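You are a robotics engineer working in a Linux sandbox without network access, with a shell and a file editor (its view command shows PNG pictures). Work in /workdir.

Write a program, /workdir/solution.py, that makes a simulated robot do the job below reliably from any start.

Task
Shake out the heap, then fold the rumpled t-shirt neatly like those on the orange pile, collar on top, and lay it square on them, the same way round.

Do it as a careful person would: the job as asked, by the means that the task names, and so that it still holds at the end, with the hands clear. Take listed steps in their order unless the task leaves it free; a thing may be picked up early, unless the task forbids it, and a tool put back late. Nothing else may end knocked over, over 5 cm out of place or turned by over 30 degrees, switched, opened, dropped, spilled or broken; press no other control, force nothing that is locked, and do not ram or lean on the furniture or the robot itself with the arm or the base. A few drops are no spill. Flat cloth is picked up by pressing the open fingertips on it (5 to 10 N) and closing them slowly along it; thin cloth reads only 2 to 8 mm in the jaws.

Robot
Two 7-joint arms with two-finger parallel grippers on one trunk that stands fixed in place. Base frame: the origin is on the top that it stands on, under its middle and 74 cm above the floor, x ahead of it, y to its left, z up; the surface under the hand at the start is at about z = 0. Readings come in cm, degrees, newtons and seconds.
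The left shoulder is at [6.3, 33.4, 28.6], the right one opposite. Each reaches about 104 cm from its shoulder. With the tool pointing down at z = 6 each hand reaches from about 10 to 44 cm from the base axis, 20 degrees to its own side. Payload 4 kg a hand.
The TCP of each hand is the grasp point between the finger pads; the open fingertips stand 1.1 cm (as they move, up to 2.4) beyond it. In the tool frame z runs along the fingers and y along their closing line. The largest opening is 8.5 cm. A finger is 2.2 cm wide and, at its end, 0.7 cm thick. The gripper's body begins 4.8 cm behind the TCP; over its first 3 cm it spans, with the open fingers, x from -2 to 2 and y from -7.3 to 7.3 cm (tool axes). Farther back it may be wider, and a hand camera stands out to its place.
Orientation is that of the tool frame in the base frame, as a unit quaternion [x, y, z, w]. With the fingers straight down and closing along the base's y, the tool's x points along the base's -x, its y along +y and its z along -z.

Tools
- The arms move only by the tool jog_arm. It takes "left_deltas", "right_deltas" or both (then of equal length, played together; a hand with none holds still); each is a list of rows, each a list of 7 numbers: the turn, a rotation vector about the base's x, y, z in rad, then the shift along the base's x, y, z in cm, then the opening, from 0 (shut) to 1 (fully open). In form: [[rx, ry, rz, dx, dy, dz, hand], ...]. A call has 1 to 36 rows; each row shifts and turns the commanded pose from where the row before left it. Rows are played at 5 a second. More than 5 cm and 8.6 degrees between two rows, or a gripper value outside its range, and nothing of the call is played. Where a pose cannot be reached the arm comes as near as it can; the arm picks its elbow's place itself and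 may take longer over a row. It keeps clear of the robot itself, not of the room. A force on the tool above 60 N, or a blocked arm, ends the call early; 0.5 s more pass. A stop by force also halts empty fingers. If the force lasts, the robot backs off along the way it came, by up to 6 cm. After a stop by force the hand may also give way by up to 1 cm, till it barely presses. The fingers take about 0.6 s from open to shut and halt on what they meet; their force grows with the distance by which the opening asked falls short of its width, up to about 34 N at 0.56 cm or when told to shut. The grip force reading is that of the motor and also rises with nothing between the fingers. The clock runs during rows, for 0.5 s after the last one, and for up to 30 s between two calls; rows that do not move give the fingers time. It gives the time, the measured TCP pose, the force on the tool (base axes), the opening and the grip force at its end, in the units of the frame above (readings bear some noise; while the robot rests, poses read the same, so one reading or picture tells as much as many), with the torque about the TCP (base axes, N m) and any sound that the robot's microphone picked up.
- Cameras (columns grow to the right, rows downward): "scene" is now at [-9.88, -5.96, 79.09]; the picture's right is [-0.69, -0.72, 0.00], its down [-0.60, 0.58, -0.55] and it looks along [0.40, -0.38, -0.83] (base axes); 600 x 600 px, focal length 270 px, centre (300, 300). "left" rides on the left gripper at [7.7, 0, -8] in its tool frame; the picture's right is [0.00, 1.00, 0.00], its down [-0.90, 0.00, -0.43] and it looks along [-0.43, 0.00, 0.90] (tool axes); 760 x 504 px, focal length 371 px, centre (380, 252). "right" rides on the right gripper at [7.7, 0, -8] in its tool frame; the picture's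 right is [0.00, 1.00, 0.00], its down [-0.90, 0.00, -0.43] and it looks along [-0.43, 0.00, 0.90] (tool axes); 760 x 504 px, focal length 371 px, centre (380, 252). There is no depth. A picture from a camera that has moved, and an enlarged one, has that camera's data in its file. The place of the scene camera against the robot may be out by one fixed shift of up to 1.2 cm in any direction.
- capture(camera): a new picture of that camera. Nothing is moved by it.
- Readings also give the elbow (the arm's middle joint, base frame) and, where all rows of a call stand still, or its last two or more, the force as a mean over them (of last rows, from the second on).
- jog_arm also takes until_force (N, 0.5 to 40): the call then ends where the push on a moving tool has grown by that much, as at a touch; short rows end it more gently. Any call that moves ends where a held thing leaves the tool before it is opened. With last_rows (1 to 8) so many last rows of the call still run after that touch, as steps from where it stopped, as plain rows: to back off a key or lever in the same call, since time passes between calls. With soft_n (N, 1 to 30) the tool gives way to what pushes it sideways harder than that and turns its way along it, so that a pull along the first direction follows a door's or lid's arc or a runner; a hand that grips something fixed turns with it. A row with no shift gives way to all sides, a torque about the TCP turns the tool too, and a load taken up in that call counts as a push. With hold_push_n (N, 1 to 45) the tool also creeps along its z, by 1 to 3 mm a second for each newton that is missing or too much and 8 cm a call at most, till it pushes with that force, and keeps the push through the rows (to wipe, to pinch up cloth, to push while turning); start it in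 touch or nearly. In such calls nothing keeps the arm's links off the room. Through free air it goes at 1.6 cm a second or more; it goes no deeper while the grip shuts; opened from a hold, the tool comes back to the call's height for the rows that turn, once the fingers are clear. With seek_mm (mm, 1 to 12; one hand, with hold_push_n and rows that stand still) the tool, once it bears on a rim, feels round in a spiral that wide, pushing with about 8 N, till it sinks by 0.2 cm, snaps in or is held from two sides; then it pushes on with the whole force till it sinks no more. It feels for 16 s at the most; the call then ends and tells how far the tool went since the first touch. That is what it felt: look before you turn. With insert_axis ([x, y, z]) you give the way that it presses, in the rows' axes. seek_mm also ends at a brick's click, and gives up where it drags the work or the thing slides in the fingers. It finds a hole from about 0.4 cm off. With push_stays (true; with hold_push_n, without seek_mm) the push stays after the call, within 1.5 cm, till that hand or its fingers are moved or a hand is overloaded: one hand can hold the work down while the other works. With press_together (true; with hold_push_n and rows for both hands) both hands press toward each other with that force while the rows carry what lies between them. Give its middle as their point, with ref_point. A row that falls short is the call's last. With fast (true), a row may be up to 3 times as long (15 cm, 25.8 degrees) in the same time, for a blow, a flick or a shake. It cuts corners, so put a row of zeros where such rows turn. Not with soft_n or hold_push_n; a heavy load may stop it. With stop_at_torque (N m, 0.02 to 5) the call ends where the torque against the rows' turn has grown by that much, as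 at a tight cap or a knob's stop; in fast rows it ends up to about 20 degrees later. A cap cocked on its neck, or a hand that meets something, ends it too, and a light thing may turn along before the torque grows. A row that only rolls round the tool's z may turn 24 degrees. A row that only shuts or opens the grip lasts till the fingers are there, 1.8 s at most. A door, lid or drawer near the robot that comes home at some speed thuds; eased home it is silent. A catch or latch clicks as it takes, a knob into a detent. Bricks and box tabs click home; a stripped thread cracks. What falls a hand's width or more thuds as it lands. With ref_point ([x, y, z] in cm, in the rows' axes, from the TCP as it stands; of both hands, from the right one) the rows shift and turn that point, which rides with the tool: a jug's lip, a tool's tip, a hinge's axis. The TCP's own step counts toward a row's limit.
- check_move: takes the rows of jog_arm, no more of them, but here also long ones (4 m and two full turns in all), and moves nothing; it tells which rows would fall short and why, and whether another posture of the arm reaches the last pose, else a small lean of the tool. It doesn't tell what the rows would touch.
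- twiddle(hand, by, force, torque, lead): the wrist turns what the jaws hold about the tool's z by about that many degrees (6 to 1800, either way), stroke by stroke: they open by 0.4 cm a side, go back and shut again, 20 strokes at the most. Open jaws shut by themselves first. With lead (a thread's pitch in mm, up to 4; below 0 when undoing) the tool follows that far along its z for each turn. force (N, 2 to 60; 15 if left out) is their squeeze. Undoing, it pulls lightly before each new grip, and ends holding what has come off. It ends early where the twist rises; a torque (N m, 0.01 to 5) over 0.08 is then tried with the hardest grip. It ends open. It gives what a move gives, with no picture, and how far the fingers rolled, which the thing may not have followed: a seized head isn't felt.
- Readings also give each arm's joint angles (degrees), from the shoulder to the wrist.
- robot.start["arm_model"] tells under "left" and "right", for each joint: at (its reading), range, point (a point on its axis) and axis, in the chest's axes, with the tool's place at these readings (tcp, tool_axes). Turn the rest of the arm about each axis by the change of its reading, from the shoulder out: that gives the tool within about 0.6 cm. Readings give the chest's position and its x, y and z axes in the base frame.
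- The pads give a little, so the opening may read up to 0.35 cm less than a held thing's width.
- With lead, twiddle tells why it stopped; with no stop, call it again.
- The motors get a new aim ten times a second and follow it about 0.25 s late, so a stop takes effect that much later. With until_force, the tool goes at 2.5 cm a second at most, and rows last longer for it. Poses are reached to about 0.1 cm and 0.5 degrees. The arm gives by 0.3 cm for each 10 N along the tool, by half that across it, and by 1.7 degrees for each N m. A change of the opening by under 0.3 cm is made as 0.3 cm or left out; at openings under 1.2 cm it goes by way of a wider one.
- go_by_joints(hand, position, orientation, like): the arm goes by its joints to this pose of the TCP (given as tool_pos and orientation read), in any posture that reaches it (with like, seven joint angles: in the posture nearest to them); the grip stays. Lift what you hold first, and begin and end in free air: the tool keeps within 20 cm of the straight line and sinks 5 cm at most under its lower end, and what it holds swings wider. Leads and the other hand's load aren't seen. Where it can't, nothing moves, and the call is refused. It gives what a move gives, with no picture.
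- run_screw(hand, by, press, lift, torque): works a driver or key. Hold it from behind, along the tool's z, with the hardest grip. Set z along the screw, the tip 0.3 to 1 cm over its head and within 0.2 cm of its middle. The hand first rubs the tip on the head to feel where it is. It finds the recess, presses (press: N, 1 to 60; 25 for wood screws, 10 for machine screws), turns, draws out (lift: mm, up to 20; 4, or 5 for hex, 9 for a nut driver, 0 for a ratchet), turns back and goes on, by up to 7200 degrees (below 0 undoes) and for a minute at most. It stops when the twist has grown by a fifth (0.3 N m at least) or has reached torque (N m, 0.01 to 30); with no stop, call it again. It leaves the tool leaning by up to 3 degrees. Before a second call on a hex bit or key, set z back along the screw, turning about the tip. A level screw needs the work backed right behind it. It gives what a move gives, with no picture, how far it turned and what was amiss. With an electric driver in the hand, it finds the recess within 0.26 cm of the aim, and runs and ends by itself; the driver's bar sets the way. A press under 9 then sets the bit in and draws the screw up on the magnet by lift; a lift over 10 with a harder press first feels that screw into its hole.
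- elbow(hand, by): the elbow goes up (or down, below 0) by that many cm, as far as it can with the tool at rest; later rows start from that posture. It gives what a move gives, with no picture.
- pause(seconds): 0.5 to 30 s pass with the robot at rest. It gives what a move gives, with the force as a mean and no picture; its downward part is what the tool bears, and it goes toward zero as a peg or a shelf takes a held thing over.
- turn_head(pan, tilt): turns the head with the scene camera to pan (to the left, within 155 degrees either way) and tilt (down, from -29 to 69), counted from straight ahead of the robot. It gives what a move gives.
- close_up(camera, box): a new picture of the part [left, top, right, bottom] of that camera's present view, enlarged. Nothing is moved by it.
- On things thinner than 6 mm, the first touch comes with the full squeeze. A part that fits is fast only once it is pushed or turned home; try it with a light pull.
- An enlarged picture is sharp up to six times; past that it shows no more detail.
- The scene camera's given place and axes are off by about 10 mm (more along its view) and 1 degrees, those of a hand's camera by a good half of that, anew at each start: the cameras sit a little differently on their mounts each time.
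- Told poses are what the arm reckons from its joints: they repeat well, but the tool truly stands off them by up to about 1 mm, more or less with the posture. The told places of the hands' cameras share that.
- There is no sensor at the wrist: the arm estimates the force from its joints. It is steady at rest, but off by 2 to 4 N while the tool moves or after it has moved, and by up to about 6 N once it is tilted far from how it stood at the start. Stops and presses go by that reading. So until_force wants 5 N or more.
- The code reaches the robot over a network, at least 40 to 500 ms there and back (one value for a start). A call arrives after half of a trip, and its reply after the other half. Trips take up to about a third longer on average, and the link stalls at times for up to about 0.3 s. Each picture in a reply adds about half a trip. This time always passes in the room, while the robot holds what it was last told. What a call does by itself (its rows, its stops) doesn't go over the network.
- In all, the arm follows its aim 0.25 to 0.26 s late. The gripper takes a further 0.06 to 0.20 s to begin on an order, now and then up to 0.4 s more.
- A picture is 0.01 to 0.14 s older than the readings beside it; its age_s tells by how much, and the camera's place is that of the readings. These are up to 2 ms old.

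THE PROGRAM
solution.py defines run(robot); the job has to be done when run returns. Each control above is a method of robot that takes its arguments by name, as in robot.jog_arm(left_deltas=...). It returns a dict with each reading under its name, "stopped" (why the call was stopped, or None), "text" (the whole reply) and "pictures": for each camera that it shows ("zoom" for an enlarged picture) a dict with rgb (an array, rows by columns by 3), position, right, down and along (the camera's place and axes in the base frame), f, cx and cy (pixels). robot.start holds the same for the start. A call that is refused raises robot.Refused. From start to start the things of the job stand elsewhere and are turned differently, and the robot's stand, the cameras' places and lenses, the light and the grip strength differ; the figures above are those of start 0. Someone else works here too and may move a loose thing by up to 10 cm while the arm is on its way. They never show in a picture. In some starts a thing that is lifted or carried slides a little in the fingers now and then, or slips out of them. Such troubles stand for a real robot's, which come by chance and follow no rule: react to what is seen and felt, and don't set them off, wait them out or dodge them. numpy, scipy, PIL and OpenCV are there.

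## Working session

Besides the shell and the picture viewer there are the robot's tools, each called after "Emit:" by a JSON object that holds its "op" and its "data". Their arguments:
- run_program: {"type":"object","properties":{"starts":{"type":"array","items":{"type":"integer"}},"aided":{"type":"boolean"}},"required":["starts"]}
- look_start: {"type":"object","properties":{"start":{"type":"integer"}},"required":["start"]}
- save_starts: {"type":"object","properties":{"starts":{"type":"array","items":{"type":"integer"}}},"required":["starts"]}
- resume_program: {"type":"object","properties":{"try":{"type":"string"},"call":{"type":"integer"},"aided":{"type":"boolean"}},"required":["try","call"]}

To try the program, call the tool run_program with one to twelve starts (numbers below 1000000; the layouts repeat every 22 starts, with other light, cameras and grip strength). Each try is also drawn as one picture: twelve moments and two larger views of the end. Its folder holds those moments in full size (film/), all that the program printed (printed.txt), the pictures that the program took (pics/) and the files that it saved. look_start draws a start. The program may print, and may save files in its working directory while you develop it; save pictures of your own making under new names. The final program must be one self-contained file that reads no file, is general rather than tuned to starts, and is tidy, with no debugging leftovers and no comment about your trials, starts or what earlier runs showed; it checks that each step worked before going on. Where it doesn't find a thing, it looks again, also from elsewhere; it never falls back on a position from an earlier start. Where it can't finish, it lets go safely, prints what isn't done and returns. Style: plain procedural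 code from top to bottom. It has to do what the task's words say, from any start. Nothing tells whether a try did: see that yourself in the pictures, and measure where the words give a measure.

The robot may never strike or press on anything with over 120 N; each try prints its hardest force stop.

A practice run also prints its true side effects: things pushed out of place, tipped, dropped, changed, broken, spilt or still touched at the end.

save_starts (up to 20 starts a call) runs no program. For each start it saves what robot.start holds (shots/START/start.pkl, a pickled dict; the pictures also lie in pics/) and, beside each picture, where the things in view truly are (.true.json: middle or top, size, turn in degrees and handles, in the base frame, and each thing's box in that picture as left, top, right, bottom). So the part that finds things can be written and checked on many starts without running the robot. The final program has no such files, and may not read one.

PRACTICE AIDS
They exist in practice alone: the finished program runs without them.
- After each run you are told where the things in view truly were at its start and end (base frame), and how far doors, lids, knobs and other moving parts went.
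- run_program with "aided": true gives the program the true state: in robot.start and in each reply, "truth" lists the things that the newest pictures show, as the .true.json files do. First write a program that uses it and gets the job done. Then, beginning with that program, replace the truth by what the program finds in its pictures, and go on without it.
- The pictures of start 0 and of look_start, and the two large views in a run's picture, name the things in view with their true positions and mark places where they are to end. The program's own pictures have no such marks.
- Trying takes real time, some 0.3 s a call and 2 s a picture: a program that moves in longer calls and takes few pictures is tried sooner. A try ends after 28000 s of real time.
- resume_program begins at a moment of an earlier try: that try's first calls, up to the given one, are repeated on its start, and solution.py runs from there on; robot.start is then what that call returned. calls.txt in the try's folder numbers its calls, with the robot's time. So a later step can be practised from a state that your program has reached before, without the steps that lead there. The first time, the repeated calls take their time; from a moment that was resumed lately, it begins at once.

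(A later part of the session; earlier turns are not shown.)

```bash
cd /workdir; cat src/75_shirt.py src/80_opening.py
```

```text
# ---------------------------------------------------------------- the shirt's shape
# In the shirt's own frame the hem lies along x and the collar toward y.

HALF_OUTLINE = np.array([[17.7, 0], [17.6, 29.6], [21, 27.6], [27, 36.3], [17.3, 43.8], [6, 47.2], [0, 45.8]])
OUTLINE = np.vstack([HALF_OUTLINE, HALF_OUTLINE[-2::-1] * [-1, 1]])
SIDE_CORNERS = HALF_OUTLINE[[0, 3]]  # the hem's corner and the sleeve's tip
SIDE_GRIPS = SIDE_CORNERS + [[-INSET, 2], [-INSET, 0]]
HALF_WIDTH, SHIRT_LENGTH = 10.6, 47.0  # with both sides folded
END_INSET = 2.4  # cm from the folded sides to where the hands hold an end
FOLD_INSET = 3.0  # and from the last fold


def area(mask):
    return mask.sum() * PIXEL ** 2


def signed_distance(mask):
    """How far (cm) each pixel lies outside the mask; below 0 inside."""
    return PIXEL * (distance_transform_edt(~mask) - distance_transform_edt(mask))


SHAPE = signed_distance(cv2.fillPoly(np.zeros((320, 320), np.uint8),
                                     [np.round((OUTLINE + [40, 16]) / PIXEL).astype(np.int32)], 1) > 0)


def off_shirt(points):
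    """How far points of the shirt's frame lie outside its outline."""
    return map_coordinates(SHAPE, np.moveaxis((points + [40, 16]) / PIXEL, -1, 0)[::-1], order=1, mode="nearest")


def read(view, image, xy):
    """The values of an image of the plan view's size at the points."""
    return map_coordinates(image.astype(float), np.moveaxis((xy - view.xy[0, 0]) / PIXEL, -1, 0)[::-1], order=1, mode="nearest")


def shirt_view(view):
    """The plan view with the pile taken out of it, and with the shirt's patch and the seen part of its rim."""
    eye = view.pic["position"]
    on_top = eye[:2] + (view.xy - eye[:2]) * (eye[2] - known.pile_top) / (eye[2] - view.z)
    view.seen &= np.minimum(pile_distance(view.xy), pile_distance(on_top)) > 1.2
    cloth = view.cloth & view.seen & (np.minimum(*wall_distances(view.xy)) > -8)
    view.shirt = [*blobs(cv2.morphologyEx(cloth.astype(np.uint8), cv2.MORPH_CLOSE, disc(0.8)), 60), cloth & False][0]
    view.bare = view.seen & ~view.shirt
    view.rim = view.xy[view.shirt & (signed_distance(view.bare) < 1.5 * PIXEL)]
    return view


def beyond_fold(points, fold):
    """How far points lie beyond a fold, which is [heading, distance from the shirt's middle]."""
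    return (points - [0, 25]) @ unit(fold[0]) - fold[1]


def folded_over(points, fold):
    return points - 2 * np.maximum(beyond_fold(points, fold), 0)[..., None] * unit(fold[0])


def off_layers(points, fold):
    """How far points lie outside each of the two layers of the folded shirt."""
    beyond = beyond_fold(points, fold)
    return np.maximum([off_shirt(points), off_shirt(points - 2 * beyond[..., None] * unit(fold[0]))], beyond)


def radii(points, middle):
    """How far the points reach from the middle in each of 72 directions."""
    out = np.zeros(72)
    np.maximum.at(out, np.round(angle(points - middle) / 5).astype(int) % 72, length(points - middle))
    return out


def fit_sheet(view):
    """(misfit in cm, frame, fold) of the once folded shirt that matches the patch best."""
    grid, edge = square((0, 25), 80, 1.0).reshape(-1, 2), between(np.vstack([OUTLINE, OUTLINE[:1]]), 6)
    middle = view.xy[view.shirt].mean(0)
    turned = np.array([np.roll(radii(view.xy[view.shirt], middle), -k) for k in range(72)])
    guesses = []
    for fold in [(heading, distance) for heading in range(0, 360, 10) for distance in range(0, 22, 3)]:
        body = grid[off_layers(grid, fold).min(0) < 0]
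        errors = abs(turned - radii(body, body.mean(0))).mean(1)
        frame = np.array([*middle, 5.0 * errors.argmin()])
        guesses.append((errors.min(), *placed(-body.mean(0, keepdims=True), frame)[0], frame[2], *fold))
    to_bare, to_cloth, rim = signed_distance(view.bare), signed_distance(view.shirt), view.rim[::4]

    def misfit(x):
        model = placed(folded_over(edge, x[3:]), x[:3])
        uncovered = np.clip(read(view, to_cloth, model), 0, np.maximum(2 - 4 * read(view, to_bare, model), 0))
        return np.r_[off_layers(within(rim, x[:3]), x[3:]).min(0) / len(rim) ** 0.5, uncovered / len(edge) ** 0.5]

    best = min((least_squares(misfit, guess[1:], loss="soft_l1", f_scale=0.1, x_scale=[1, 1, 2, 3, 1], max_nfev=20)
                for guess in sorted(guesses)[:14]), key=lambda fit: length(fit.fun))
    return length(best.fun), best.x[:3], best.x[3:]


def outermost(view, guess, way, radius):
    """The point of the shirt's rim near the guess that lies farthest that way; the guess itself where the rim is hidden."""
    near = view.rim[length(view.rim - guess) < radius]
    return near[np.argmax(near @ way)] if view.seen[length(view.xy - guess) < 2.5].all() and len(near) else guess


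def side_grips(view, hem, sleeve, outward):
    """[(grips, outward heading)] for the side whose hem corner and sleeve tip lie about there; [] if they are not free."""
    along = normed(sleeve - hem)
    hem = outermost(view, outermost(view, hem, 0.6 * outward - along, 5) + 2 * along, outward, 1.2)
    edges = np.array([hem, outermost(view, sleeve, outward + 0.4 * along, 5)])
    free = pile_distance(edges).min() > 2 and view.shirt[length(view.xy - edges[1] + outward) < 2].any()
    return [(edges - INSET * outward, angle(outward))] if free else []


def fitted_sides(view):
    """The grips for each side whose hem corner and sleeve lie free, if the shirt lies flat or folded once."""
    misfit, frame, fold = fit_sheet(view)
    log('sheet',round(misfit,2),fold,'area',area(view.shirt))
    dbg(view,'sheet',view.shirt,lines=[placed(folded_over(between(np.vstack([OUTLINE,OUTLINE[:1]]),10),fold),frame)])
    sides = []
    for side in (1, -1) if misfit < 1.25 else ():
        beyond = beyond_fold(SIDE_CORNERS * [side, 1], fold)
        layer = int(beyond.sum() > 0)
        corners, grips = (folded_over(points * [side, 1], fold) for points in (SIDE_CORNERS, SIDE_GRIPS))
        if ((abs(beyond) < 5) | ((off_layers(grips, fold)[1 - layer] > 1.5) & ((beyond > 0) == layer))).all():
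            hem, sleeve = placed(corners, frame)
            sides += side_grips(view, hem, sleeve, unit(angle(sleeve - hem) + 90 * side * (2 * layer - 1)))
    return sides


def likely_side(view, ends):
    """The grips for the side from the tip of a spread shirt to the first of its held ends that is a side's length away."""
    tip = view.rim[np.argmax(abs((view.rim - ends[0]) @ unit(angle(ends[1] - ends[0]) + 90)))]
    for end, other in (ends, ends[::-1]):
        hem = outermost(view, end, normed(end - other), 7)
        outward = unit(angle(tip - hem) + 90)
        outward *= np.sign(outward @ (hem - other))
        armpit = read(view, signed_distance(view.shirt), between([hem, tip], 20)[8:]).max()
        if 30 < length(tip - hem) < 45 and armpit > 1.2:
            return side_grips(view, hem, tip, outward)
    return []


def facing_side(hem, sleeve):
    """1 if the print faces to the right of the line from the hem's corner to the sleeve that the shirt hangs by, else -1."""
    along = normed(SIDE_GRIPS[1] - SIDE_GRIPS[0])
    chest = within(square((0, 33), 28), np.array([*SIDE_GRIPS[0], angle(along)]))
    points = hem + chest[..., :1] * normed(sleeve - hem) - chest[..., 1:] * UP
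    view = view_of(scene_picture(points[::110, ::110].reshape(-1, 3)), points)
    closed = solid(cv2.morphologyEx(view.cloth.astype(np.uint8), cv2.MORPH_CLOSE, disc(0.8)) > 0)
    log('front: cloth',area(closed),'seen',area(view.seen),'print',area(printed(view,closed))); keep('front',view.rgb); _pickle.dump((view,hem,sleeve,DEV.shirt),open(f'front_{DEV.n:03d}.pkl','wb'))
    if area(closed) < 250:
        raise Failed("the shirt does not hang open")
    camera_on_right = unit(angle(sleeve - hem) - 90) @ (known.scene["position"] - hem)[:2] > 0
    return 1 if camera_on_right == (area(printed(view, closed)) > 4) else -1


def crease_frame(view, frame, side):
    """The frame, moved and turned so that the shirt's straight edge lies at x = side * HALF_WIDTH; None if none is seen."""
    for band in (6, 3):
        rim = within(view.rim, frame) - [side * HALF_WIDTH, 0]
        rim = rim[(abs(rim[:, 0]) < band) & (abs(rim[:, 1] - 22.5) < 19)][::3]
        if len(rim) < 20 or np.ptp(rim[:, 1]) < 18:
            return None
        slope, offset = theilslopes(rim[:, 0], rim[:, 1], method="joint")[:2]
        frame = np.array([*placed([[offset, 0]], frame)[0], frame[2] - np.degrees(np.arctan(slope))])
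    return frame


def reach_along(points, xs):
    """How far the points reach along y at each of the xs."""
    return np.array([points[abs(points[:, 0] - x) < 1.2, 1].max(initial=-99) for x in xs])


def from_hem(view, frame):
    """The frame, moved along its y to the shirt's hem, and the shirt's points in it."""
    points = within(view.xy[view.shirt], frame)
    hem = -np.median(reach_along(points * [1, -1], np.arange(-6, 7, 2)))
    return np.array([*placed([[0, hem]], frame)[0], frame[2]]), points - [0, hem]


def open_side(view, frame, side):
    """The frame of the once folded shirt, in it the grips of its open side, and whether it lies neatly and face down."""
    log('FRAME z',frame)
    crease = crease_frame(view, frame, side)
    planned=frame
    frame, points = from_hem(view, frame if crease is None else crease)
    dbg(view,'z',view.shirt,lines=[placed(ONCE_FOLDED*[side,1],frame)])
    rim = within(view.rim, frame) * [-side, 1]
    corner = rim[np.argmax(rim @ [0.6, -0.8])]
    hem = rim[np.argmax(rim[:, 0] - 3 * abs(rim[:, 1] - corner[1] - 2))]
    sleeve = rim[np.argmax(rim @ [0.96, 0.28] - 3 * np.maximum(hem[1] + 24 - rim[:, 1], 0))]
    neat = (crease is not None and 12.2 < hem[0] < 21.5 and abs(hem[1] - 2) < 4 and 24.3 < sleeve[0] < 30.5
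            and reach_along(points, (-7, -4, 4, 7)).min() > 43 and area(printed(view, view.shirt)) < 4)
    log('! open',crease is not None,within(frame[:2],planned),wrap(frame[2]-planned[2]).round(),hem,sleeve,reach_along(points, (-7, -4, 4, 7)).min(),area(printed(view, view.shirt)),neat)
    return frame, (np.array([hem, sleeve]) - [INSET, 0]) * [-side, 1], neat


def measure_strip(view, frame):
    """The frame of the shirt with both sides folded (its hem at y = 0), its length, and the grips at its shoulders."""
    log('FRAME strip',frame); dbg(view,'strip',view.shirt,lines=[placed(STRIP,frame)])
    edges = [crease_frame(view, frame, side) for side in (1, -1)]
    edges = [frame if edge is None else edge for edge in edges]
    ends = np.array([placed([[side * HALF_WIDTH, 0], [side * HALF_WIDTH, 45]], edge) for side, edge in zip((1, -1), edges)])
    frame, points = from_hem(view, np.array([*ends[:, 0].mean(0), angle(ends[:, 1].mean(0) - ends[:, 0].mean(0)) - 90]))
    xs = (length(ends[0, 1] - ends[1, 1]) / 2 - END_INSET) * np.array([1, -1])
    width, size, shoulders = np.ptp(points[:, 0]), points[:, 1].max(), reach_along(points, xs)
    log('! strip',length(ends[0]-ends[1]),'wide',round(width,1),'len',round(size,1),'shoulders',shoulders)
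    if abs(width - 2 * HALF_WIDTH) > 3 or abs(size - SHIRT_LENGTH) > 3 or size - shoulders.min() > 4.5:
        raise Untidy("the sides are not folded neatly")
    return frame, size, np.c_[xs, shoulders - INSET]


def measure_packet(view, frame):
    """The frame of the wholly folded shirt, which like the pile's has x toward the collar, its length and its fold's grips."""
    log('FRAME packet',frame); dbg(view,'packet',view.shirt)
    if area(view.shirt) < 300:
        raise Untidy("the folded shirt was not seen")
    box, _, fill = box_of(view, view.shirt)
    box[2] = frame[2] + wrap(4 * (box[2] - frame[2])) / 4
    points = within(view.xy[view.shirt], box)
    size, (likeness, front) = np.ptp(points, axis=0), find_face(view.pic, view.z, known.pile_face, box)
    log('! packet',size,round(100*fill),round(100*likeness),within(front[:2],box),front[2]-box[2])
    if (abs(size - known.pile_size - 0.8) > 2.6).any() or fill < 0.84 or likeness < 0.6 or abs(within(front, box)[1]) > 2.8:
        raise Untidy("the shirt is not folded like those on the pile")
    ys = (size[1] / 2 - END_INSET) * np.array([1, -1])
    return box, size[0], np.c_[FOLD_INSET - reach_along(points[:, ::-1] * [1, -1], ys), ys]


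# ---------------------------------------------------------------- shaking the shirt out
# Spread between a corner of its hem (at +x) and the far sleeve, the shirt lies as a sheet that is folded once.

SHEET = np.array([[29, -1], [15, 21], [19, 27], [10, 33], [-14, 24], [-23, 13], [-28, -1]])
SHEET_TIP = SHEET[3]
SHEET_GRIPS = np.array([[24.5, 0], [8, 29]])  # at the hem's corner and the sleeve of its free side


def find_shirt():
    """A plan view of the shirt on the table, looking first where it was last put."""
    size = 84
    for look in (watch, watch, watch, look_down, watch):
        view = look(known.shirt, size, 0.5)
        follow_pile(view.pic, 2.5)
        view = shirt_view(view)
        expected, known.shirt = known.shirt, view.xy[view.shirt].mean(0) if view.shirt.any() else known.shirt
        if view.shirt.any() and size == 84 and length(known.shirt - expected) < 14:
            dbg(view,'shirt',view.shirt); log('shirt area',area(view.shirt))
            return view
        size = 84 if view.shirt.any() else 170
    known.shirt, known.held = known.pile[:2], None
    raise Untidy("the shirt was not seen on the table")


def take_heap(heap, floor):
    """Take the top of the heap in the hand that reaches it best, deeper each time that the fingers shut on nothing."""
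    hand = min(HANDS, key=lambda h: reach_cost(h, at([heap] * 2, [5, 40])).sum() + 0.02 * length(heap - known.shoulder[h][:2]))
    path = plan_strokes({hand: at([heap] * 3, [floor, 20, 40])}, 0, 90)[1][hand]
    pose = changed(path[0], opening=4.5)
    approach({hand: changed(path, 5 * UP)}, {hand: changed(pose, (9 - floor) * UP)})
    for z in () if floor else (6.5, 3):
        play({hand: [changed(pose, z * UP), changed(pose, z * UP, 0)]})
        if holds(hand):
            return hand
    pinch({hand: path}, pose[3] + 90)
    return hand


def take_corner(hand, view, corner, hidden=0.0):
    """Pinch a corner of the shirt; hidden is how much bare table (cm) a high corner may cover in the view."""
    points = view.xy[view.shirt]
    outward = normed(corner - points[length(points - corner) < 5].mean(0))
    pinch(plan_strokes({hand: at([corner - (INSET + hidden) * outward] * 3, [0, 15, 30])}, angle(outward), 30)[1], angle(outward))


def take_far_corner(view, best_hand):
    """Pinch a corner that stands out, far from where the shirt was last held; best_hand does if it can. Gives the hand."""
    middle, rim = view.xy[view.shirt].mean(0), view.rim
    corners = rim[np.unique(np.argmax(rim @ unit(np.arange(0, 360, 15)).T, 0))]
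    grips = at(corners - INSET * normed(corners - middle), 0)
    bluntness = np.array([area(view.shirt & (length(view.xy - corner) < 8)) for corner in corners])
    costs = 0.2 * bluntness - length(corners[:, None] - known.held).min(1) + np.random.default_rng().normal(0, 1, len(corners))
    hand, corner = np.unravel_index(np.argmin([costs + 0.5 * reach_cost(h, grips) + 8 * (h != best_hand) for h in HANDS]),
                                    (2, len(corners)))
    dbg(view,'apex',view.shirt,[corners[corner],*known.held])
    sight = normed(middle - view.pic["position"][:2])
    hidden = 3.5 * max(normed(corners[corner] - middle) @ sight, 0) if area(view.shirt) < 850 else 0
    take_corner(HANDS[hand], view, corners[corner], hidden)
    return HANDS[hand]


def trail(hand, high, low, tail):
    """Lift the shirt high and shake it, then draw it down and along so that its lowest tip lies on the table."""
    run, now, other = high - low, fingertips(hand), OTHER[hand]
    own = np.array([[0, 0, high], [run / 2, 0, (high + low) / 2], [run, 0, low]])

    def reach(frames):
        points = {hand: placed(own, frames), other: placed([[run - tail, 0, 0]] * 3, frames)}
        return (pair_cost(*(points[h][:, 2:] for h in HANDS)) + reach_cost(hand, points[hand]).max(1)
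                + 0.02 * length(frames[:, :2] - now[:2]))

    frame = best_frames([[-3, -5], [run + 4, -8], [run + 4, 8], [-3, 5]], reach)[0][1]
    own, known.shirt = placed(own, frame), placed([[run / 2, 0]], frame)[0]
    log('trail frame',frame)
    points = np.vstack([between([now, at(now + 0.3 * (own[0] - now), max(now[2], 0.6 * high)), own[0]], 2), own[1:]])
    path = plan_strokes({hand: np.vstack([now, points])}, slack=120)[1][hand]
    make_way(hand, path)
    follow({hand: path[1:2]})
    ready_elbows({hand: path[2:]})
    follow({hand: path[2:5]})
    shake([hand])
    follow({hand: path[5:]})
    return placed([[run - tail, 0]], frame)[0]


def take_tip(hand, tip):
    """Pinch the tip of the tail that trails from the other hand, looking for it anew if that fails."""
    holder = fingertips(OTHER[hand])[:2]
    for tries_left in (2, 1, 0):
        view = shirt_view(look_down(tip, 70, 0.5, [hand], 46 - 4 * tries_left))
        if view.shirt.any():
            points = view.xy[view.shirt]
            tip = points[np.argmax(points @ normed(tip - holder))]
            dbg(view,'tip',view.shirt,[tip,holder]); log('tip',tip)
            try:
                return take_corner(hand, view, tip)
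            except Missed:
                pass
    raise Failed("the shirt's tip was not caught")


def by_hand(pair, first_hand):
    return dict(zip((first_hand, OTHER[first_hand]), pair))


def in_hands(pair, first_hand, frames):
    """Each hand's path of the pair, placed in the frames."""
    return by_hand([placed(points, frames) for points in pair], first_hand)


def rough_cost(pair, first_hand, frames):
    return pair_cost(**in_hands(pair, first_hand, frames))


def spread_points(span, swing, drop=35):
    """The hem's and the sleeve's paths that lay down the hanging sheet, which at first is swung round its lowest tip."""
    y, z = np.array([(drop + 2.5, drop + 4), (drop + 2, drop - 1), (drop / 2 + 2, drop / 2 + 2.5), (1.5, 6), (0, 1)]).T
    tips, along = np.c_[0 * y + SHEET_TIP[0], y], unit(swing * y / y[0])
    return np.array([at(tips + (end - SHEET_TIP[0]) * along, z) for end in (span / 2, -span / 2)])


@remembered
def spread_places():
    """(cost, frame, mirror, swing, hem's hand) of the best places for spreading the shirt and taking its free side."""
    places = []
    for side, hand, swing in product((1, -1), HANDS, (0, 22)):
        mirror = np.array([SIGNS[hand], side, 1])
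        laying, grips = spread_points(53, swing)[:, [4, 2, 0]] * mirror, SHEET_GRIPS * mirror[:2]
        taking = joined(at(grips, 0), at(grips, 15))

        def taking_costs(frames):
            return [rough_cost(taking, h, frames) + hold_cost(h) for h in HANDS]

        def reach(frames):
            tips = placed(SHEET_TIP * [[1, side], [-1, side]], frames)
            cramped = np.maximum(7 - pile_distance(tips), 0) ** 2 @ [1, 0.15][::SIGNS[hand]]
            return rough_cost(laying, hand, frames) + np.minimum(*taking_costs(frames)) + cramped + 0.2 * swing

        for cost, frame in best_frames(SHEET * mirror[:2], reach, 3):
            taker, outward = HANDS[np.argmin(taking_costs(frame))], angle(mirror[:2] * [31, 18])
            cost += pinch_cost(taking, taker, frame, outward, 30) - rough_cost(taking, taker, frame)
            cost += pinch_cost(laying, hand, frame, 90 - 90 * SIGNS[hand], 90) - rough_cost(laying, hand, frame)
            places.append((cost, frame, mirror, swing, hand))
    places = sorted(places, key=lambda place: place[0])
    log('places spread',[(round(c),f.round().tolist(),m[1],s,h) for c,f,m,s,h in places[:5]])
    return places[:4]


def spread(tip_hand):
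    """Stretch the shirt between the two hands, shake it out and lay it down. Its lowest tip is mostly a hem's corner."""
    starts = {h: fingertips(h) for h in HANDS}

    def plans():
        for rough, frame, mirror, swing, hand in spread_places():
            points = np.hstack([spread_points(39, swing)[:, :1], spread_points(53, swing)]) * mirror
            cost, paths = plan_carry(starts, in_hands(points, hand, frame), slack=90)
            log('spread',rough,frame,mirror,cost,swing,hand,tip_hand)
            yield rough + 0.5 * cost + 25 * (hand != tip_hand), paths, placed(mirror[None, :2] * [0, 15], frame)[0]

    _, paths, known.shirt = cheapest(plans(), spread_places()[0][0] + 25)
    ready_elbows(paths)
    paths = carry(paths)
    apart = paths["left"][1:, :3] - paths["right"][1:, :3]
    wider = normed(at(apart, 0)) * (stretch(58) - 53) / 2
    paths = {h: changed(paths[h][1:], sign * wider) for h, sign in SIGNS.items()}
    follow({h: [path[0]] * 2 for h, path in paths.items()})
    shake(HANDS, 2)
    snap('hang')
    follow({h: path[1:] for h, path in paths.items()}, 4.0)
    known.held, known.fold = np.array([fingertips(h)[:2] for h in (tip_hand, OTHER[tip_hand])]), None
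    release(HANDS, 3 * normed(apart[-1, :2]) * [[1], [-1]])


def shake_out(hand):
    """With the shirt in one hand: find its lowest corner for the other hand, and spread it between them."""
    take_tip(OTHER[hand], trail(hand, 60, 26, 31))
    spread(OTHER[hand])


def lay_down(hand, high):
    """Shake what the hand holds and lay it on the free table at length."""
    trail(hand, high, 4, 0)
    known.held, known.fold = fingertips(hand)[None, :2], None
    release([hand])


def loosen():
    """Pick up the heap, or the shirt from where it was put on the pile, shake it and lay it down."""
    on_pile = pile_distance(known.shirt) < -5
    if on_pile:
        known.held = known.shirt[None]
    else:
        find_shirt()
    lay_down(take_heap(known.shirt, known.pile_top * on_pile), 42)


def let_go():
    """Let down what the hands hold, on the free table, and open them."""
    holding = [h for h in HANDS if holds(h) and fingertips(h)[2] > 9][:1]
    try:
        release([h for h in HANDS if not known.pose[h][6] and h not in holding])
        for hand in holding:
            lay_down(hand, max(fingertips(hand)[2], 36))
    except Failed as why:
        print(f"Letting go where the hands are: {why}.")
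    release([h for h in HANDS if not known.pose[h][6]])
```

```bash
cd /workdir; cat src/85_folding.py src/99_run.py; cat dev/e9.py; cat dev/mk.sh
```

```text
# ---------------------------------------------------------------- the folds and their places
# The shirt is folded face down: one side, then the other, then the shoulders onto the hem. It goes to the pile by
# that last fold. A pair of paths has the hem's before the sleeve's, or that toward the shirt's +x before the other.

SIDE_SPAN = length(SIDE_GRIPS[1] - SIDE_GRIPS[0])
SHOULDER_GRIPS = np.array([[HALF_WIDTH - END_INSET, 42.5], [END_INSET - HALF_WIDTH, 42.5]])
STRIP = np.array([[HALF_WIDTH, 0], [HALF_WIDTH, SHIRT_LENGTH], [-HALF_WIDTH, SHIRT_LENGTH], [-HALF_WIDTH, 0]])
ONCE_FOLDED = np.vstack([STRIP[:2], HALF_OUTLINE[-2::-1] * [-1, 1]])
SLANT = 0.12


def joined(*parts):
    """One pair of paths from pairs of points and pairs of paths."""
    return np.concatenate([np.reshape(part, (2, -1, 3)) for part in parts], 1)


def over(starts, creases, height):
    """The paths on which held cloth goes from the starts to their mirror images beyond the creases."""
    out = (starts - creases)[:, None]
    rise = length(out) * [0.55, 0.72, 0.52, 0] + [1.5, 1.5, 1.5, height]
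    return at(creases[:, None] + out * np.array([[0.65], [0], [-0.65], [-1]]), rise)


def first_fold_points(side, tight, span=SIDE_SPAN):
    """The paths that lay down the shirt which hangs by one side, and fold that side over along side * x.

    Unless room is tight, they draw the shirt on a little, which smooths it.
    """
    crease = np.array([[-31.5, 43], [-31, 38.5], [-22, 32], [-7.5, 19], [0.3, 9.3]] + [[HALF_WIDTH, 1.5]] * 4)
    flap = np.array([[0, 1]] * 4 + [[0.45, 0.89], [0.87, 0.5], [0, 0.8], [-0.7, 0.55], [-1, 0]])
    if tight:
        crease[:4, 0] += [3.5, 3.5, 2.5, 1]
        flap[5] = [0.3, 0.95]
    behind, pair = HALF_WIDTH - crease[:, 0], []
    for x, y in SIDE_GRIPS:
        across, up = (crease + (x - HALF_WIDTH + 0.6) * flap).T
        pair.append(np.c_[side * across, y + SLANT * behind, up + SLANT * (20 - y) * np.minimum(behind / 15, 1)])
    middle = np.mean(pair, 0)
    return middle + normed(pair - middle) * (span - np.linspace(0, 1.5, len(flap)))[:, None] / 2


def open_grips(side):
    """Where the open side is held, when the other one is folded along side * x."""
    return SIDE_GRIPS * [-side, 1]


def second_fold_points(side, grips):
    """The paths that fold the open side over: with the collar in the middle, and a little farther at the springy hem."""
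    at_sleeve = np.clip(HALF_WIDTH + 2 * (abs(grips[1, 0]) - SIDE_GRIPS[1, 0]), 9.8, 11.4)
    at_hem = np.clip(abs(grips[0, 0]) + INSET - 5.8, 7.2, 8.8)
    start, end = np.array([[at_hem, 3], [at_sleeve, 36]]) * [-side, 1]
    along = normed(end - start)
    return joined(at(grips, 0), over(grips, start + ((grips - start) @ along)[:, None] * along, 1.8))


def halving_points(grips=SHOULDER_GRIPS, size=SHIRT_LENGTH):
    """The paths that fold the shoulders onto the hem."""
    return joined(at(grips, 0), over(grips, np.c_[grips[:, 0], [size / 2 - 0.5] * 2], 2.5))


def stacking_points(ys=SHOULDER_GRIPS[:, 0], size=SHIRT_LENGTH / 2 + 1):
    """The paths, in the pile's frame, that lay the folded shirt on it, collar first, as it hangs by its last fold."""
    end, drop = size / 2 - 0.2, size - FOLD_INSET + 0.2
    way = (-1, drop + 4), (-1, drop + 1.2), (1.5, drop - 2.5), (0.57 * drop, 0.52 * drop), (0.86 * drop, 5), (drop, 2)
    return np.array([[[end - back, y, known.pile_top + z] for back, z in way] for y in ys])


def pinch_cost(pair, first_hand, frame, outward, slack):
    """The planned cost of a pair of paths in the frame, which start with a pinch."""
    return plan_strokes(in_hands(pair, first_hand, frame), frame[2] + outward, slack)[0]


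@remembered
def stackers():
    """The hands that take the folded shirt to the pile, first that for its +x side; just one if the other cannot reach it."""
    cost, hand = min((pinch_cost(stacking_points()[:, [1, 3, -1]], hand, known.pile, 0, 0), hand) for hand in HANDS)
    if cost < 300:
        return hand, OTHER[hand]
    return min(HANDS, key=lambda h: length(known.pile[:2] - known.shoulder[h][:2])),


def plan_stacking(frame, size, grips):
    """(cost, paths) to take the folded shirt, which lies in the frame with x toward its collar, to the pile."""
    turns = [None]
    if len(stackers()) == 1:
        grips, turn = grips.mean(0, keepdims=True), wrap(known.pile[2] - frame[2])
        turns = [turn, turn - 360 * np.sign(turn)]
    starts = by_hand(placed(at(grips, 0), frame), stackers()[0])
    ends = in_hands(stacking_points(grips[:, 1], size), stackers()[0], known.pile)
    return cheapest((plan_carry(starts, ends, frame[2] + 180, 15, turn) for turn in turns), 45)


def halved(frame, size=SHIRT_LENGTH):
    """The frame of the folded shirt, with x toward the collar, that comes from a strip in the frame."""
    return np.array([*placed([[0, size / 4]], frame)[0], frame[2] - 90])


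def searched_places(side, hem_hand, next_hand, tight):
    """(cost, frame) of the best places for the first fold, and for all that follows or for next_hand to take the other hem."""
    outline, fold = ONCE_FOLDED * [side, 1], SHOULDER_GRIPS * [1, 0.5]
    landing = (between(HALF_OUTLINE[:4], 4) + [0.5 if tight else 4, 1]) * [-side, 1]  # where the open side first touches the table
    steps = [(first_fold_points(side, tight)[:, [-1, 5, 3, 1]], [hem_hand], 0, 0)]
    if next_hand:
        steps += [(joined(at(open_grips(side), 0), at(open_grips(side), 5)), [next_hand], 90 + 90 * side, 30)]
    else:
        astray = np.array([[-1.2 * side, -1.2], [-1.2 * side, 0]])  # the shirt does not land exactly where it is meant to
        steps += [(second_fold_points(side, open_grips(side))[:, [0, 2, -1]] + at(astray, 0)[:, None], HANDS, 90 + 90 * side, 30),
                  (halving_points(SHOULDER_GRIPS + [0, 2])[:, [0, 2, -1]], HANDS, 90, 45),
                  (joined(at(fold, 0), at(fold, 12)), HANDS if len(stackers()) == 1 else stackers()[:1], 90, 15)]

    def cramped(frames):
        corners = placed(np.vstack([SIDE_CORNERS * [-side, 1], SHOULDER_GRIPS + [0, 2]]), frames)
        from_pile = pile_distance(placed(landing, frames)).min(-1)
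        return (np.maximum(4 - table_room(corners), 0) ** 2).sum(-1) + 3 * np.maximum(2 - from_pile, 0) ** 2

    def reach(frames):
        costs = [np.min([rough_cost(pair, hand, frames) for hand in hands], 0) for pair, hands, *_ in steps]
        return 0.3 * costs[0] + sum(costs[1:]) + cramped(frames)

    def planned(frame):
        arms = np.array([pinch_cost(pair, min(hands, key=lambda hand: rough_cost(pair, hand, frame)), frame, *how)
                         for pair, hands, *how in steps])
        return 0.6 * arms.sum() + np.maximum(arms[1:] - 50, 0).sum() + cramped(frame) + crowding_cost(placed(covered(outline), frame), 4)

    places = sorted(((planned(frame), frame) for _, frame in best_frames(outline, reach, 6 if next_hand else 12, 4, 5)),
                    key=lambda place: place[0])[:4]
    count = 1 if next_hand else 2
    places[:count] = [refined(planned, *place, outline.mean(0)) for place in places[:count]]
    if not next_hand:
        grips = np.c_[[FOLD_INSET - SHIRT_LENGTH / 4] * 2, SHOULDER_GRIPS[:, 0]]
        stacking = np.array([plan_stacking(halved(frame), SHIRT_LENGTH / 2, grips)[0] for _, frame in places])
        log('places stacking',stacking)
        places = sorted(((cost + 0.3 * more, frame) for (cost, frame), more in zip(places, stacking)), key=lambda place: place[0])
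    log('places',side,hem_hand,next_hand,tight,[(round(c),f.round().tolist()) for c,f in places])
    return places


@remembered
def first_fold_places(side, hem_hand, next_hand=None):
    """(cost, frame, whether room is tight) of the best places for the first fold."""
    places = [(cost, frame, False) for cost, frame in searched_places(side, hem_hand, next_hand, False)]
    if places[0][0] > 200:
        places += [(cost + 70, frame, True) for cost, frame in searched_places(side, hem_hand, next_hand, True)]
    return sorted(places, key=lambda place: place[0])[:4]


def laying_options(side, hem_hand):
    """(cost, frame, tight, way, whether folding goes on) for laying down the shirt that hangs by that side.

    Where the room does not let the folding go on, it is laid so that its other side can be taken.
    """
    best = {(s, h): first_fold_places(s, h)[0][0] for s in (1, -1) for h in HANDS}
    next_hand = min(best, key=best.get)[1]
    changing = 25 + min(best[-side, next_hand], min(best.values()) + 80)
    options = [(*place, side, True) for place in first_fold_places(side, hem_hand)]
    if options[0][0] > changing:
        options += [(cost + changing, frame, tight, way, False) for way in (1, -1)
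                    for cost, frame, tight in first_fold_places(way, hem_hand, next_hand)]
    return sorted(options, key=lambda option: option[0])[:4]


def hold_cost(hem_hand):
    """What it adds to the cost of folding, if the hem is taken in this hand rather than in the other one."""
    costs = {h: np.mean([laying_options(side, h)[0][0] for side in (1, -1)]) for h in HANDS}
    return 0.6 * (costs[hem_hand] - min(costs.values()))


def showing_points(hem_hand, near):
    """Points from which the shirt hangs by one side, with its face or its back toward the scene camera."""
    points = np.c_[[0, 0], SIDE_GRIPS[:, 1] - 19, SIDE_GRIPS[:, 0] + 31][:, None]

    def reach(frames):
        sight = frames[:, :2] - known.scene["position"][:2]
        return (rough_cost(points, hem_hand, frames) + 20 * (1 - abs((normed(sight) * unit(frames[:, 2])).sum(1)))
                + 0.1 * abs(length(sight) - 50) + 0.03 * length(frames[:, :2] - near))

    return in_hands(points, hem_hand, best_frames([[-4, -20], [4, -20], [4, 26], [-4, 26]], reach)[0][1])


# ---------------------------------------------------------------- folding

def take_side(sides):
    """Hang the shirt by the hem's corner and the sleeve of one of the sides. Gives the hem's hand, or None if it cannot."""
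    extra = {h: hold_cost(h) for h in HANDS}
    options = [(pair_cost(**by_hand(at(grips, 0)[:, None], h)), by_hand(at(grips, 0), h), outward, h)
               for grips, outward in sides for h in HANDS]

    def plans():
        for rough, starts, outward, hand in sorted(options, key=lambda option: option[0] + extra[option[3]]):
            if rough < 130:
                cost, paths = plan_carry(starts, showing_points(hand, starts[hand][:2]), outward, 30)
                if path_clearance({h: opened(path[[0, 0]], outward) for h, path in paths.items()}) > 0.3:
                    yield cost + extra[hand], paths, outward, hand

    plan = cheapest(plans(), 60)
    log('take side',[round(o[0]) for o in options],plan[0])
    if plan[0] > 150:
        return None
    _, paths, outward, hem_hand = plan
    pinch(paths, outward)
    carry(paths)
    return hem_hand


def fold_first_side(hem_hand, span):
    """Lay the hanging shirt down and fold the held side over. True if it is then meant to lie ready for the next fold."""
    span = min(span - 1, SIDE_SPAN + 1.5)
    apart = fingertips("left") - fingertips("right")
    follow({h: [changed(known.pose[h], sign * (span - length(apart)) / 2 * normed(apart))] for h, sign in SIGNS.items()})
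    shake(HANDS, 1)
    settle(HANDS)
    starts = {h: fingertips(h) for h in HANDS}
    side = facing_side(starts[hem_hand], starts[OTHER[hem_hand]])

    def plans():
        for rough, frame, tight, way, last in laying_options(side, hem_hand):
            cost, paths = plan_carry(starts, in_hands(first_fold_points(way, tight, span), hem_hand, frame), slack=30)
            log('  option',round(rough),round(cost),frame,tight,way,last)
            yield rough + 0.5 * cost + max(cost - 200, 0), paths, frame, way, last

    cost, paths, frame, way, last = cheapest(plans(), laying_options(side, hem_hand)[0][0] + 25)
    log('first fold',way,hem_hand,round(cost),frame,'span',span,'side',side,last)
    known.shirt = placed([[-5 * way, 23]], frame)[0]
    paths = carry(paths)
    settle(HANDS)
    snap('zhang')
    follow({h: path[1:6] for h, path in paths.items()}, 3.5)
    follow({h: path[6:] for h, path in paths.items()}, 2.5)
    known.held, known.fold = fingertips(hem_hand)[None, :2], (frame, way)
    release(HANDS, -3.5 * way * unit(frame[2]))
    return last


def fold_over(points, frame, outward, slack, thickness):
    """Pinch the shirt's edge at the start of a pair of paths in the frame, fold it over and let go."""
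    hands = sorted(HANDS, key=lambda hand: rough_cost(points, hand, frame))
    cost, paths = cheapest((plan_strokes(in_hands(points, hand, frame), outward, slack) for hand in hands), 25)
    log('! fold',round(cost))
    pinch(paths, outward, thickness)
    known.held, known.fold = frame[None, :2], None
    follow({h: path[1:] for h, path in paths.items()}, 2.7)
    release(HANDS, -3.5 * unit(outward))


def fold_second_side(frame, side):
    """Fold the open side over, so that the strip is as wide as the pile. Gives the strip's frame."""
    frame, grips, neat = open_side(find_shirt(), frame, side)
    if not neat:
        raise Untidy("the first fold is not neat")
    fold_over(second_fold_points(side, grips), frame, frame[2] + 90 + 90 * side, 30, 0.1)
    known.shirt = placed([[0, 23]], frame)[0]
    return frame


def fold_in_half(frame):
    """Fold the strip's shoulders onto its hem. Gives the frame of the folded shirt, with x toward the collar."""
    frame, size, grips = measure_strip(find_shirt(), frame)
    fold_over(halving_points(grips, size), frame, frame[2] + 90, 45, 0.3)
    known.shirt = halved(frame, size)[:2]
    return halved(frame, size)


def lay_on_pile(frame):
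    """Lift the folded shirt by its last fold and lay it on the pile. Gives the face that it had on the table."""
    if not follow_pile(look_down(known.pile, 44, known.pile_top).pic):
        raise Untidy("the pile's top does not lie free")
    view = shirt_view(look_down(frame, 50, 1.0))
    frame, size, grips = measure_packet(view, frame)
    cost, paths = plan_stacking(frame, size, grips)
    log('! move',round(cost))
    pinch(paths, frame[2] + 180, 0.5)
    paths = carry(paths, 3.5)
    settle(paths)
    snap('over',26)
    follow({h: path[1:] for h, path in paths.items()}, 2.5)
    snap('down',22)
    known.shirt, known.held = known.pile[:2], None
    release(paths, -3.5 * unit(known.pile[2]))
    return face(view.pic, view.z, frame)


def check_stack(own_face):
    """Look whether the shirt has kept its shape and lies square on the pile, with nothing hanging over."""
    view = look_down(known.pile, 50, known.pile_top + 1)
    likeness, frame = find_face(view.pic, view.z, own_face, known.pile)
    eye, cloth = view.pic["position"], view.xy[[*blobs(view.cloth), view.seen][0]]
    beyond = np.min([pile_distance(eye[:2] + (cloth - eye[:2]) * (eye[2] - z) / (eye[2] - view.z))
                     for z in (0, view.z / 2, view.z + 1)], 0).max()
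    off = within(frame, known.pile)
    dbg(view,'endclose',lines=[placed(np.array([[1,1],[1,-1],[-1,-1],[-1,1]])*known.pile_size/2,known.pile)]); log('FRAME endclose',known.pile)
    log('! done',round(100*likeness),off,frame[2]-known.pile[2],'beyond',round(beyond,1)); log('TRUTH',DEV.truth)
    if likeness < 0.75 or abs(off).max() > 2 or abs(frame[2] - known.pile[2]) > 7 or beyond > 2.6:
        raise Untidy("the shirt does not lie neatly and square on the pile")


# ---------------------------------------------------------------- the job

TIME_LIMIT = 1200  # seconds, after which the shirt is not shaken out anew


def retried(step, *arguments):
    """Do a step, and again with a new look if the hands lost the cloth or found no way."""
    for _ in range(2):
        try:
            return step(*arguments)
        except Untidy:
            raise
        except Failed as why:
            print(f"Trying again: {why}.")
            log('FAILED',why,[f.name for f in _tb.extract_tb(_sys.exc_info()[2])][1:])
            let_go()
    return step(*arguments)


def free_sides(view):
    """The grips for the sides by which the shirt can be hung, going by its outline and by how it was laid down."""
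    sides = fitted_sides(view)
    if not sides and known.fold:
        frame, grips, _ = open_side(view, *known.fold)
        if abs(length(grips[1] - grips[0]) - SIDE_SPAN) < 5:
            outward = unit(frame[2] + 90 + 90 * known.fold[1])
            sides = side_grips(view, *placed(grips, frame) + INSET * outward, outward)
    if not sides and len(known.held) == 2:
        sides = likely_side(view, known.held)
        log('! guess',len(sides))
    return sides


def hang_by_side():
    """Shake the shirt out until one side lies free, and hang it by that. Gives the hem's hand and the hands' span."""
    for _ in range(10):
        dev_gate()
        if known.held is None:
            loosen()
        view = find_shirt()
        hem_hand = area(view.shirt) > 700 and take_side(free_sides(view))
        if not hem_hand:
            shake_out(take_far_corner(view, OTHER[spread_places()[0][-1]]))
            continue
        span = stretch(48)
        if span < 32:
            raise Failed("the hands do not hold one side of the shirt")
        if span < 45:
            return hem_hand, span
        spread(hem_hand)
    raise Failed("the shirt did not come open")


def fold_and_stack():
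    for _ in range(4):
        if fold_first_side(*retried(hang_by_side)):
            break
    frame = retried(fold_second_side, *known.fold)
    frame = retried(fold_in_half, frame)
    own_face = retried(lay_on_pile, frame)
    retried(check_stack, own_face)


def run(robot):
    begin(robot)
    try:
        pics = survey()
        map_reach()
        find_pile_and_heap(pics)
    except Failed as why:
        print(f"Not done: {why}.")
        return
    known.held = known.fold = None
    for _ in range(25):
        try:
            fold_and_stack()
            print("The shirt lies folded on the pile.")
            log('! SUCCESS')
            if not dev_again(): return
        except Failed as why:
            print(f"Starting over: {why}.")
            log('FAILED',why,[f.name for f in _tb.extract_tb(_sys.exc_info()[2])][1:])
            let_go()
        if known.reading["time"] > TIME_LIMIT:
            break
    print("Not done: the shirt does not lie neatly folded on the pile.")
import sys as _sys
class OutOfTime(BaseException): pass
WALL,GATE=7200,5900
def dev_gate():
    if _time.time()-DEV.t0>GATE: raise OutOfTime()
def pat(spot):
    point = placed([spot], known.pile)[0]
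    hand = min(HANDS, key=lambda h: reach_cost(h, at([point], 8))[0])
    path = plan_strokes({hand: at([point] * 2, [known.pile_top, known.pile_top + 12])}, known.pile[2] + 90, 0)[1][hand]
    pose = changed(path[0], -1.3 * UP, FULL_OPENING)
    approach({hand: changed(path, 4 * UP)}, {hand: changed(pose, 3 * UP)})
    play({hand: [changed(pose, 5.5 * UP)]})
    play({hand: [changed(pose, 0.3 * UP)]}, 1.0, until_force=7)
    log('! pat',spot,hand,'tcp z',known.reading[hand+'_tool_pos'][2],known.reading[hand+'_force'])
    play({hand: [changed(pose, 10 * UP)]})
    take_picture('scene'); scene_picture(at(known.pile[:2] + 22 * unit(np.arange(0, 360, 30)), 4)); log('! after pat top',DEV.shirt['top_z'],DEV.shirt['corners'])
def dev_again():
    try:
        log('! before pat top',DEV.shirt['top_z'],DEV.shirt['corners'])
        for spot in ([8,0],[-8,0]): pat(spot)
        check_stack(known.pile_face)
    except Failed as e: log('! pat failed',e)
    return _time.time()-DEV.t0<WALL-3000
_run=run
def run(robot):
    global stackers
    if start_no() in (14,3,12):
        @remembered
        def stackers(): return min(HANDS, key=lambda h: length(known.pile[:2] - known.shoulder[h][:2])),
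    try: _run(Logged(robot))
    except OutOfTime: log('! out of wall time')
    except Exception: log(_tb.format_exc()); print(_tb.format_exc()[-300:])
#!/bin/bash
# practice build: sources + logging + an experiment
cd /workdir; cat src/*.py dev/devtools.py $1 > solution.py; python3 -m py_compile solution.py && echo built; date
```

```bash
cd /workdir; cat dev/devtools.py; ls runs | tail -14; sed -n 78,90p runs/020_start14/calls.txt | cut -c1-260
```

```text
# practice-only wrapper: logs calls and the true state
import time as _time, pickle as _pickle, os as _os, traceback as _tb
np.set_printoptions(precision=1,suppress=True,linewidth=220)
DEV=SimpleNamespace(f=open('log.txt','a'),t0=_time.time(),n=0,shirt=None,truth=None,k=0)
def log(*a): print(*a,file=DEV.f,flush=True)
def _note(r):
    if r.get('truth'):
        DEV.truth=r['truth']
        for t in r['truth']:
            if 'club' in t['name']: DEV.shirt=t
def own(i): return np.array(DEV.shirt['own_corners'][i])
def save_state():
    d={k:v for k,v in vars(known).items() if k not in('robot',)}
    _pickle.dump(d,open(f'state_{DEV.n}.pkl','wb')); log('## state saved at call',DEV.n)
def load_state(robot,path):
    vars(known).update(_pickle.load(open(path,'rb'))); known.robot=robot; DEV.n=int(path.split('_')[-1][:-4])
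def keep(name,img):
    DEV.k+=1; cv2.imwrite(f'dbg_{DEV.n:03d}_{name}.png',np.ascontiguousarray(img[...,::-1]) if img.ndim==3 else img)
class Logged:
    def __init__(s,r): s.r=r; s.start=r.start; s.Refused=r.Refused; _note(r.start)
    def __getattr__(s,name):
        def f(**k):
            if _time.time()-DEV.t0>WALL: raise OutOfTime()
            t=_time.time(); r=getattr(s.r,name)(**k); _note(r); DEV.n+=1
            if 'left_tool_pos' in r:
                with open('calls.pkl','ab') as fh: _pickle.dump((name,k,{a:b for a,b in r.items() if a not in('pictures','truth')}),fh)
            if 'left_tool_pos' in r:
                extra=[l[:230] for l in r['text'].split('\n') if not l.startswith(('left_','right_','chest','head','time','left joints','right joints','stop'))]
                rows=len(k.get('left_deltas',k.get('right_deltas',[])))
                o=' '.join(f"{h[0].upper()}{np.array(r[h+'_tool_pos'])} y{known.pose[h][3]:.0f} l{known.pose[h][4]:.0f},{known.pose[h][5]:.0f} w{r[h+'_width']} F{np.array(r[h+'_force'])}" for h in HANDS if h+'_deltas' in k or not rows)
                log(f"[{DEV.n} {name}{rows} t={r['time']} wall={_time.time()-t:.0f}/{_time.time()-DEV.t0:.0f}]",o,r['stopped'] or '',extra or '')
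                for h in HANDS:
                    e=length(arm_shape(h,known.pose[h])[0][0][-4]-r[h+'_elbow'])
                    if e>10 and h+'_deltas' in k: log('      ELBOW',h,'off by',round(e),r[h+'_joint angles'])
                if DEV.shirt and DEV.shirt!=getattr(DEV,'last',None): DEV.last=t=DEV.shirt; log('      own',t['own_corners'],'neck',t['neck'],'open',t['lies_open'],'top',t['top_z'])
            else: log(f'[{DEV.n} {name} {k if name!="check_move" else r["text"]}]')
            return r
        return f
def dbg(view,name,blob=None,pts=(),lines=()):
    im=view.rgb.copy(); im[~view.seen]//=2; labels=[]
    px=lambda p: tuple(np.round((np.asarray(p)[:2]-view.xy[0,0])/PIXEL).astype(int).tolist())
    if blob is not None: cv2.drawContours(im,cv2.findContours(blob.astype(np.uint8),cv2.RETR_EXTERNAL,cv2.CHAIN_APPROX_NONE)[0],-1,(255,255,0),1)
    for l in lines: cv2.polylines(im,[np.array([px(p) for p in l])],True,(0,255,0),1)
    for p in pts: cv2.circle(im,px(p),2,(0,255,0),-1)
    if DEV.shirt:
        for i,c in enumerate(DEV.shirt['own_corners']+[DEV.shirt['neck']]): cv2.circle(im,px(c),2,(0,0,255),-1); labels.append(('0123N'[i],px(c)))
    im=np.ascontiguousarray(np.rot90(im[::-1],1)); n=len(im)
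    for t,(u,v) in labels: cv2.putText(im,t,(n-1-v,n-1-u),0,0.4,(0,255,255),1)
    keep(name,im)
    _pickle.dump((dict(view.pic),view.xy[len(view.xy)//2,len(view.xy)//2],len(view.xy)*PIXEL,view.z,DEV.shirt,{k:getattr(known,k,None) for k in('room','pile','pile_size','pile_top','pose','shoulder')}),open(f'view_{DEV.n:03d}_{name}.pkl','wb'))
def snap(name,r=38):
    m=np.mean([fingertips(h) for h in HANDS if not known.pose[h][6]],0); m[2]=max(m[2]-18,m[2]/2)
    keep(name,take_picture('scene',m+r*np.array([known.scene['right'],-known.scene['right']]))['rgb'])
def start_no(): return int(_os.getcwd().split('start')[-1].split('_')[0])
def guarded(f):
    def g(robot):
        try: f(robot)
        except Exception: log(_tb.format_exc()); print(_tb.format_exc()[-300:])
    return g
018_start19
019_start19
020_start0
020_start1
020_start10
020_start11
020_start12
020_start14
020_start17
020_start19
020_start21
020_start3
020_start4
020_start8
78 203.3 s jog_arm
79 203.4 s close_up
80 211.7 s jog_arm
81 213.4 s jog_arm
82 217.0 s jog_arm
83 220.6 s jog_arm
84 225.7 s jog_arm
85 227.7 s jog_arm
86 232.0 s jog_arm
87 233.1 s jog_arm
88 236.7 s go_by_joints
89 239.5 s jog_arm
90 242.4 s jog_arm
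```

```bash
cd /workdir; cat dev/fakebot.py; cat dev/dry.sh; ls dev
```

```text
# kinematic stand-in for catching plain bugs before a real try (exec'd after solution.py)
import pickle
class Bot:
    Refused=RuntimeError
    def __init__(s,i):
        s.start=pickle.load(open(f'/workdir/shots/{i}/start.pkl','rb')); s.r={k:v for k,v in s.start.items() if k!='pictures'}; s.low=(9,None); s.resets=s.short=0
    def jog_arm(s,**k):
        r=s.r=dict(s.r); r['stopped']=None; r['text']=''
        n=len(k.get('left_deltas',k.get('right_deltas',[]))); assert 0<n<=36
        cs={h:9 for h in HANDS}
        for i in range(n):
            P={}
            for h in HANDS:
                if h+'_deltas' in k:
                    row=k[h+'_deltas'][i]; lim=3 if k.get('fast') else 1
                    assert np.linalg.norm(row[3:6])<=5*lim and np.degrees(np.linalg.norm(row[:3]))<=8.6*lim,row
                    r[h+'_tool_pos']=list(np.add(r[h+'_tool_pos'],row[3:6])); r[h+'_orientation']=list((Rotation.from_rotvec(row[:3])*Rotation.from_quat(r[h+'_orientation'])).as_quat()); r[h+'_width']=max(row[6]*8.5,0.25)
                P[h]=poses_of(r[h+'_tool_pos'],Rotation.from_quat(r[h+'_orientation']),r[h+'_width'])[0]
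                j=np.array([r[h+'_joint angles']])
                for _ in range(3): j=stepped(h,j,P[h])
                r[h+'_joint angles']=list(j[0])
                off=np.linalg.norm(chain(h,j)[2][0]-P[h][:3])
                if off>1.5 and h+'_deltas' in k: s.short=max(s.short,round(off,1))
            for h in HANDS:
                c=clearance(h,P[h],arm_shape(OTHER[h],P[OTHER[h]],np.array(r[OTHER[h]+'_joint angles']))[0],np.array(r[h+'_joint angles']))[0]
                cs[h]=min(cs[h],round(c,1))
                if c<s.low[0] and h+'_deltas' in k: s.low=(round(c,1),h,P[h].round(),np.round(r[h+'_joint angles']))
        r['time']=round(r['time']+0.5+0.2*n,1)
        if os.environ.get('T'): print('\n   ',[f.name for f in _tb.extract_stack()][-5:-2],n,*[f'{h[0]}{P[h].round()} j{np.round(r[h+"_joint angles"])} c{cs[h]}' for h in HANDS if h+'_deltas' in k],end='')
        return r
    def go_by_joints(s,hand,position,orientation,like):
        s.r=dict(s.r); s.r[hand+'_joint angles']=like; s.r['time']+=2; s.resets+=1; return s.r
    def elbow(s,hand,by):
        s.r=dict(s.r); j=np.array([s.r[hand+'_joint angles']]); s.r['time']+=1.5; s.resets+=1
        for _ in range(12):
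            j[0,2]-=np.sign(j[0,2])*min(max(abs(j[0,2])-20,0),6); j=stepped(hand,j,known.pose[hand],np.arange(7)!=2)
        s.r[hand+'_joint angles']=list(j[0]); return s.r
#!/bin/bash
# dry.sh "A LIST" "B LIST": two dry runs side by side
cd /workdir; export OMP_NUM_THREADS=1; cp solution.py /tmp/sol_dry.py
(timeout ${TO:-570} python3 dev/t_dry.py $1 > /tmp/a.txt 2>&1) & timeout ${TO:-570} python3 dev/t_dry.py $2 > /tmp/b.txt 2>&1; wait
cat /tmp/a.txt /tmp/b.txt | grep -v -e ^cpu -e EXC.Sys | sed "s/The shirt lies.*//; s/'//g; s/Trying again.*//; s/Starting over.*//; s/  */ /g" | tr '\n' ' ' | sed 's/\([0-9]*\.[0-3]: \)/\n\1/g' | cut -c1-420
__pycache__
devtools.py
dry.sh
e1.py
e2.py
e3.py
e4.py
e5.py
e6.py
e7.py
e8.py
e9.py
ed.py
fakebot.py
kin.py
layouts.py
lib0.py
lib1.py
m.py
mk.sh
mont.py
offline.py
old2_75_shirt.py
old2_80_opening.py
old2_85_folding.py
old_80_opening.py
old_85_folding.py
raw.py
sum.py
t_agree.py
t_b.py
t_base.py
t_cal.py
t_chk.py
t_close.py
t_corner.py
t_dry.py
t_el.py
t_end.py
t_fit.py
t_fp.py
t_fr.py
t_guess.py
t_ik.py
t_lay.py
t_map.py
t_pile.py
t_pl.py
t_place.py
t_plan.py
t_post.py
t_reach.py
t_room.py
t_s.py
t_seq.py
t_sheet.py
t_st2.py
t_stack.py
t_stretch.py
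t_stuck.py
t_sv.py
t_swing.py
t_tail.py
t_terms.py
t_tpl.py
t_tw.py
t_two.py
t_wall.py
t_z.py
t_zb.py
util.py
v15
v16
v17
v20
```

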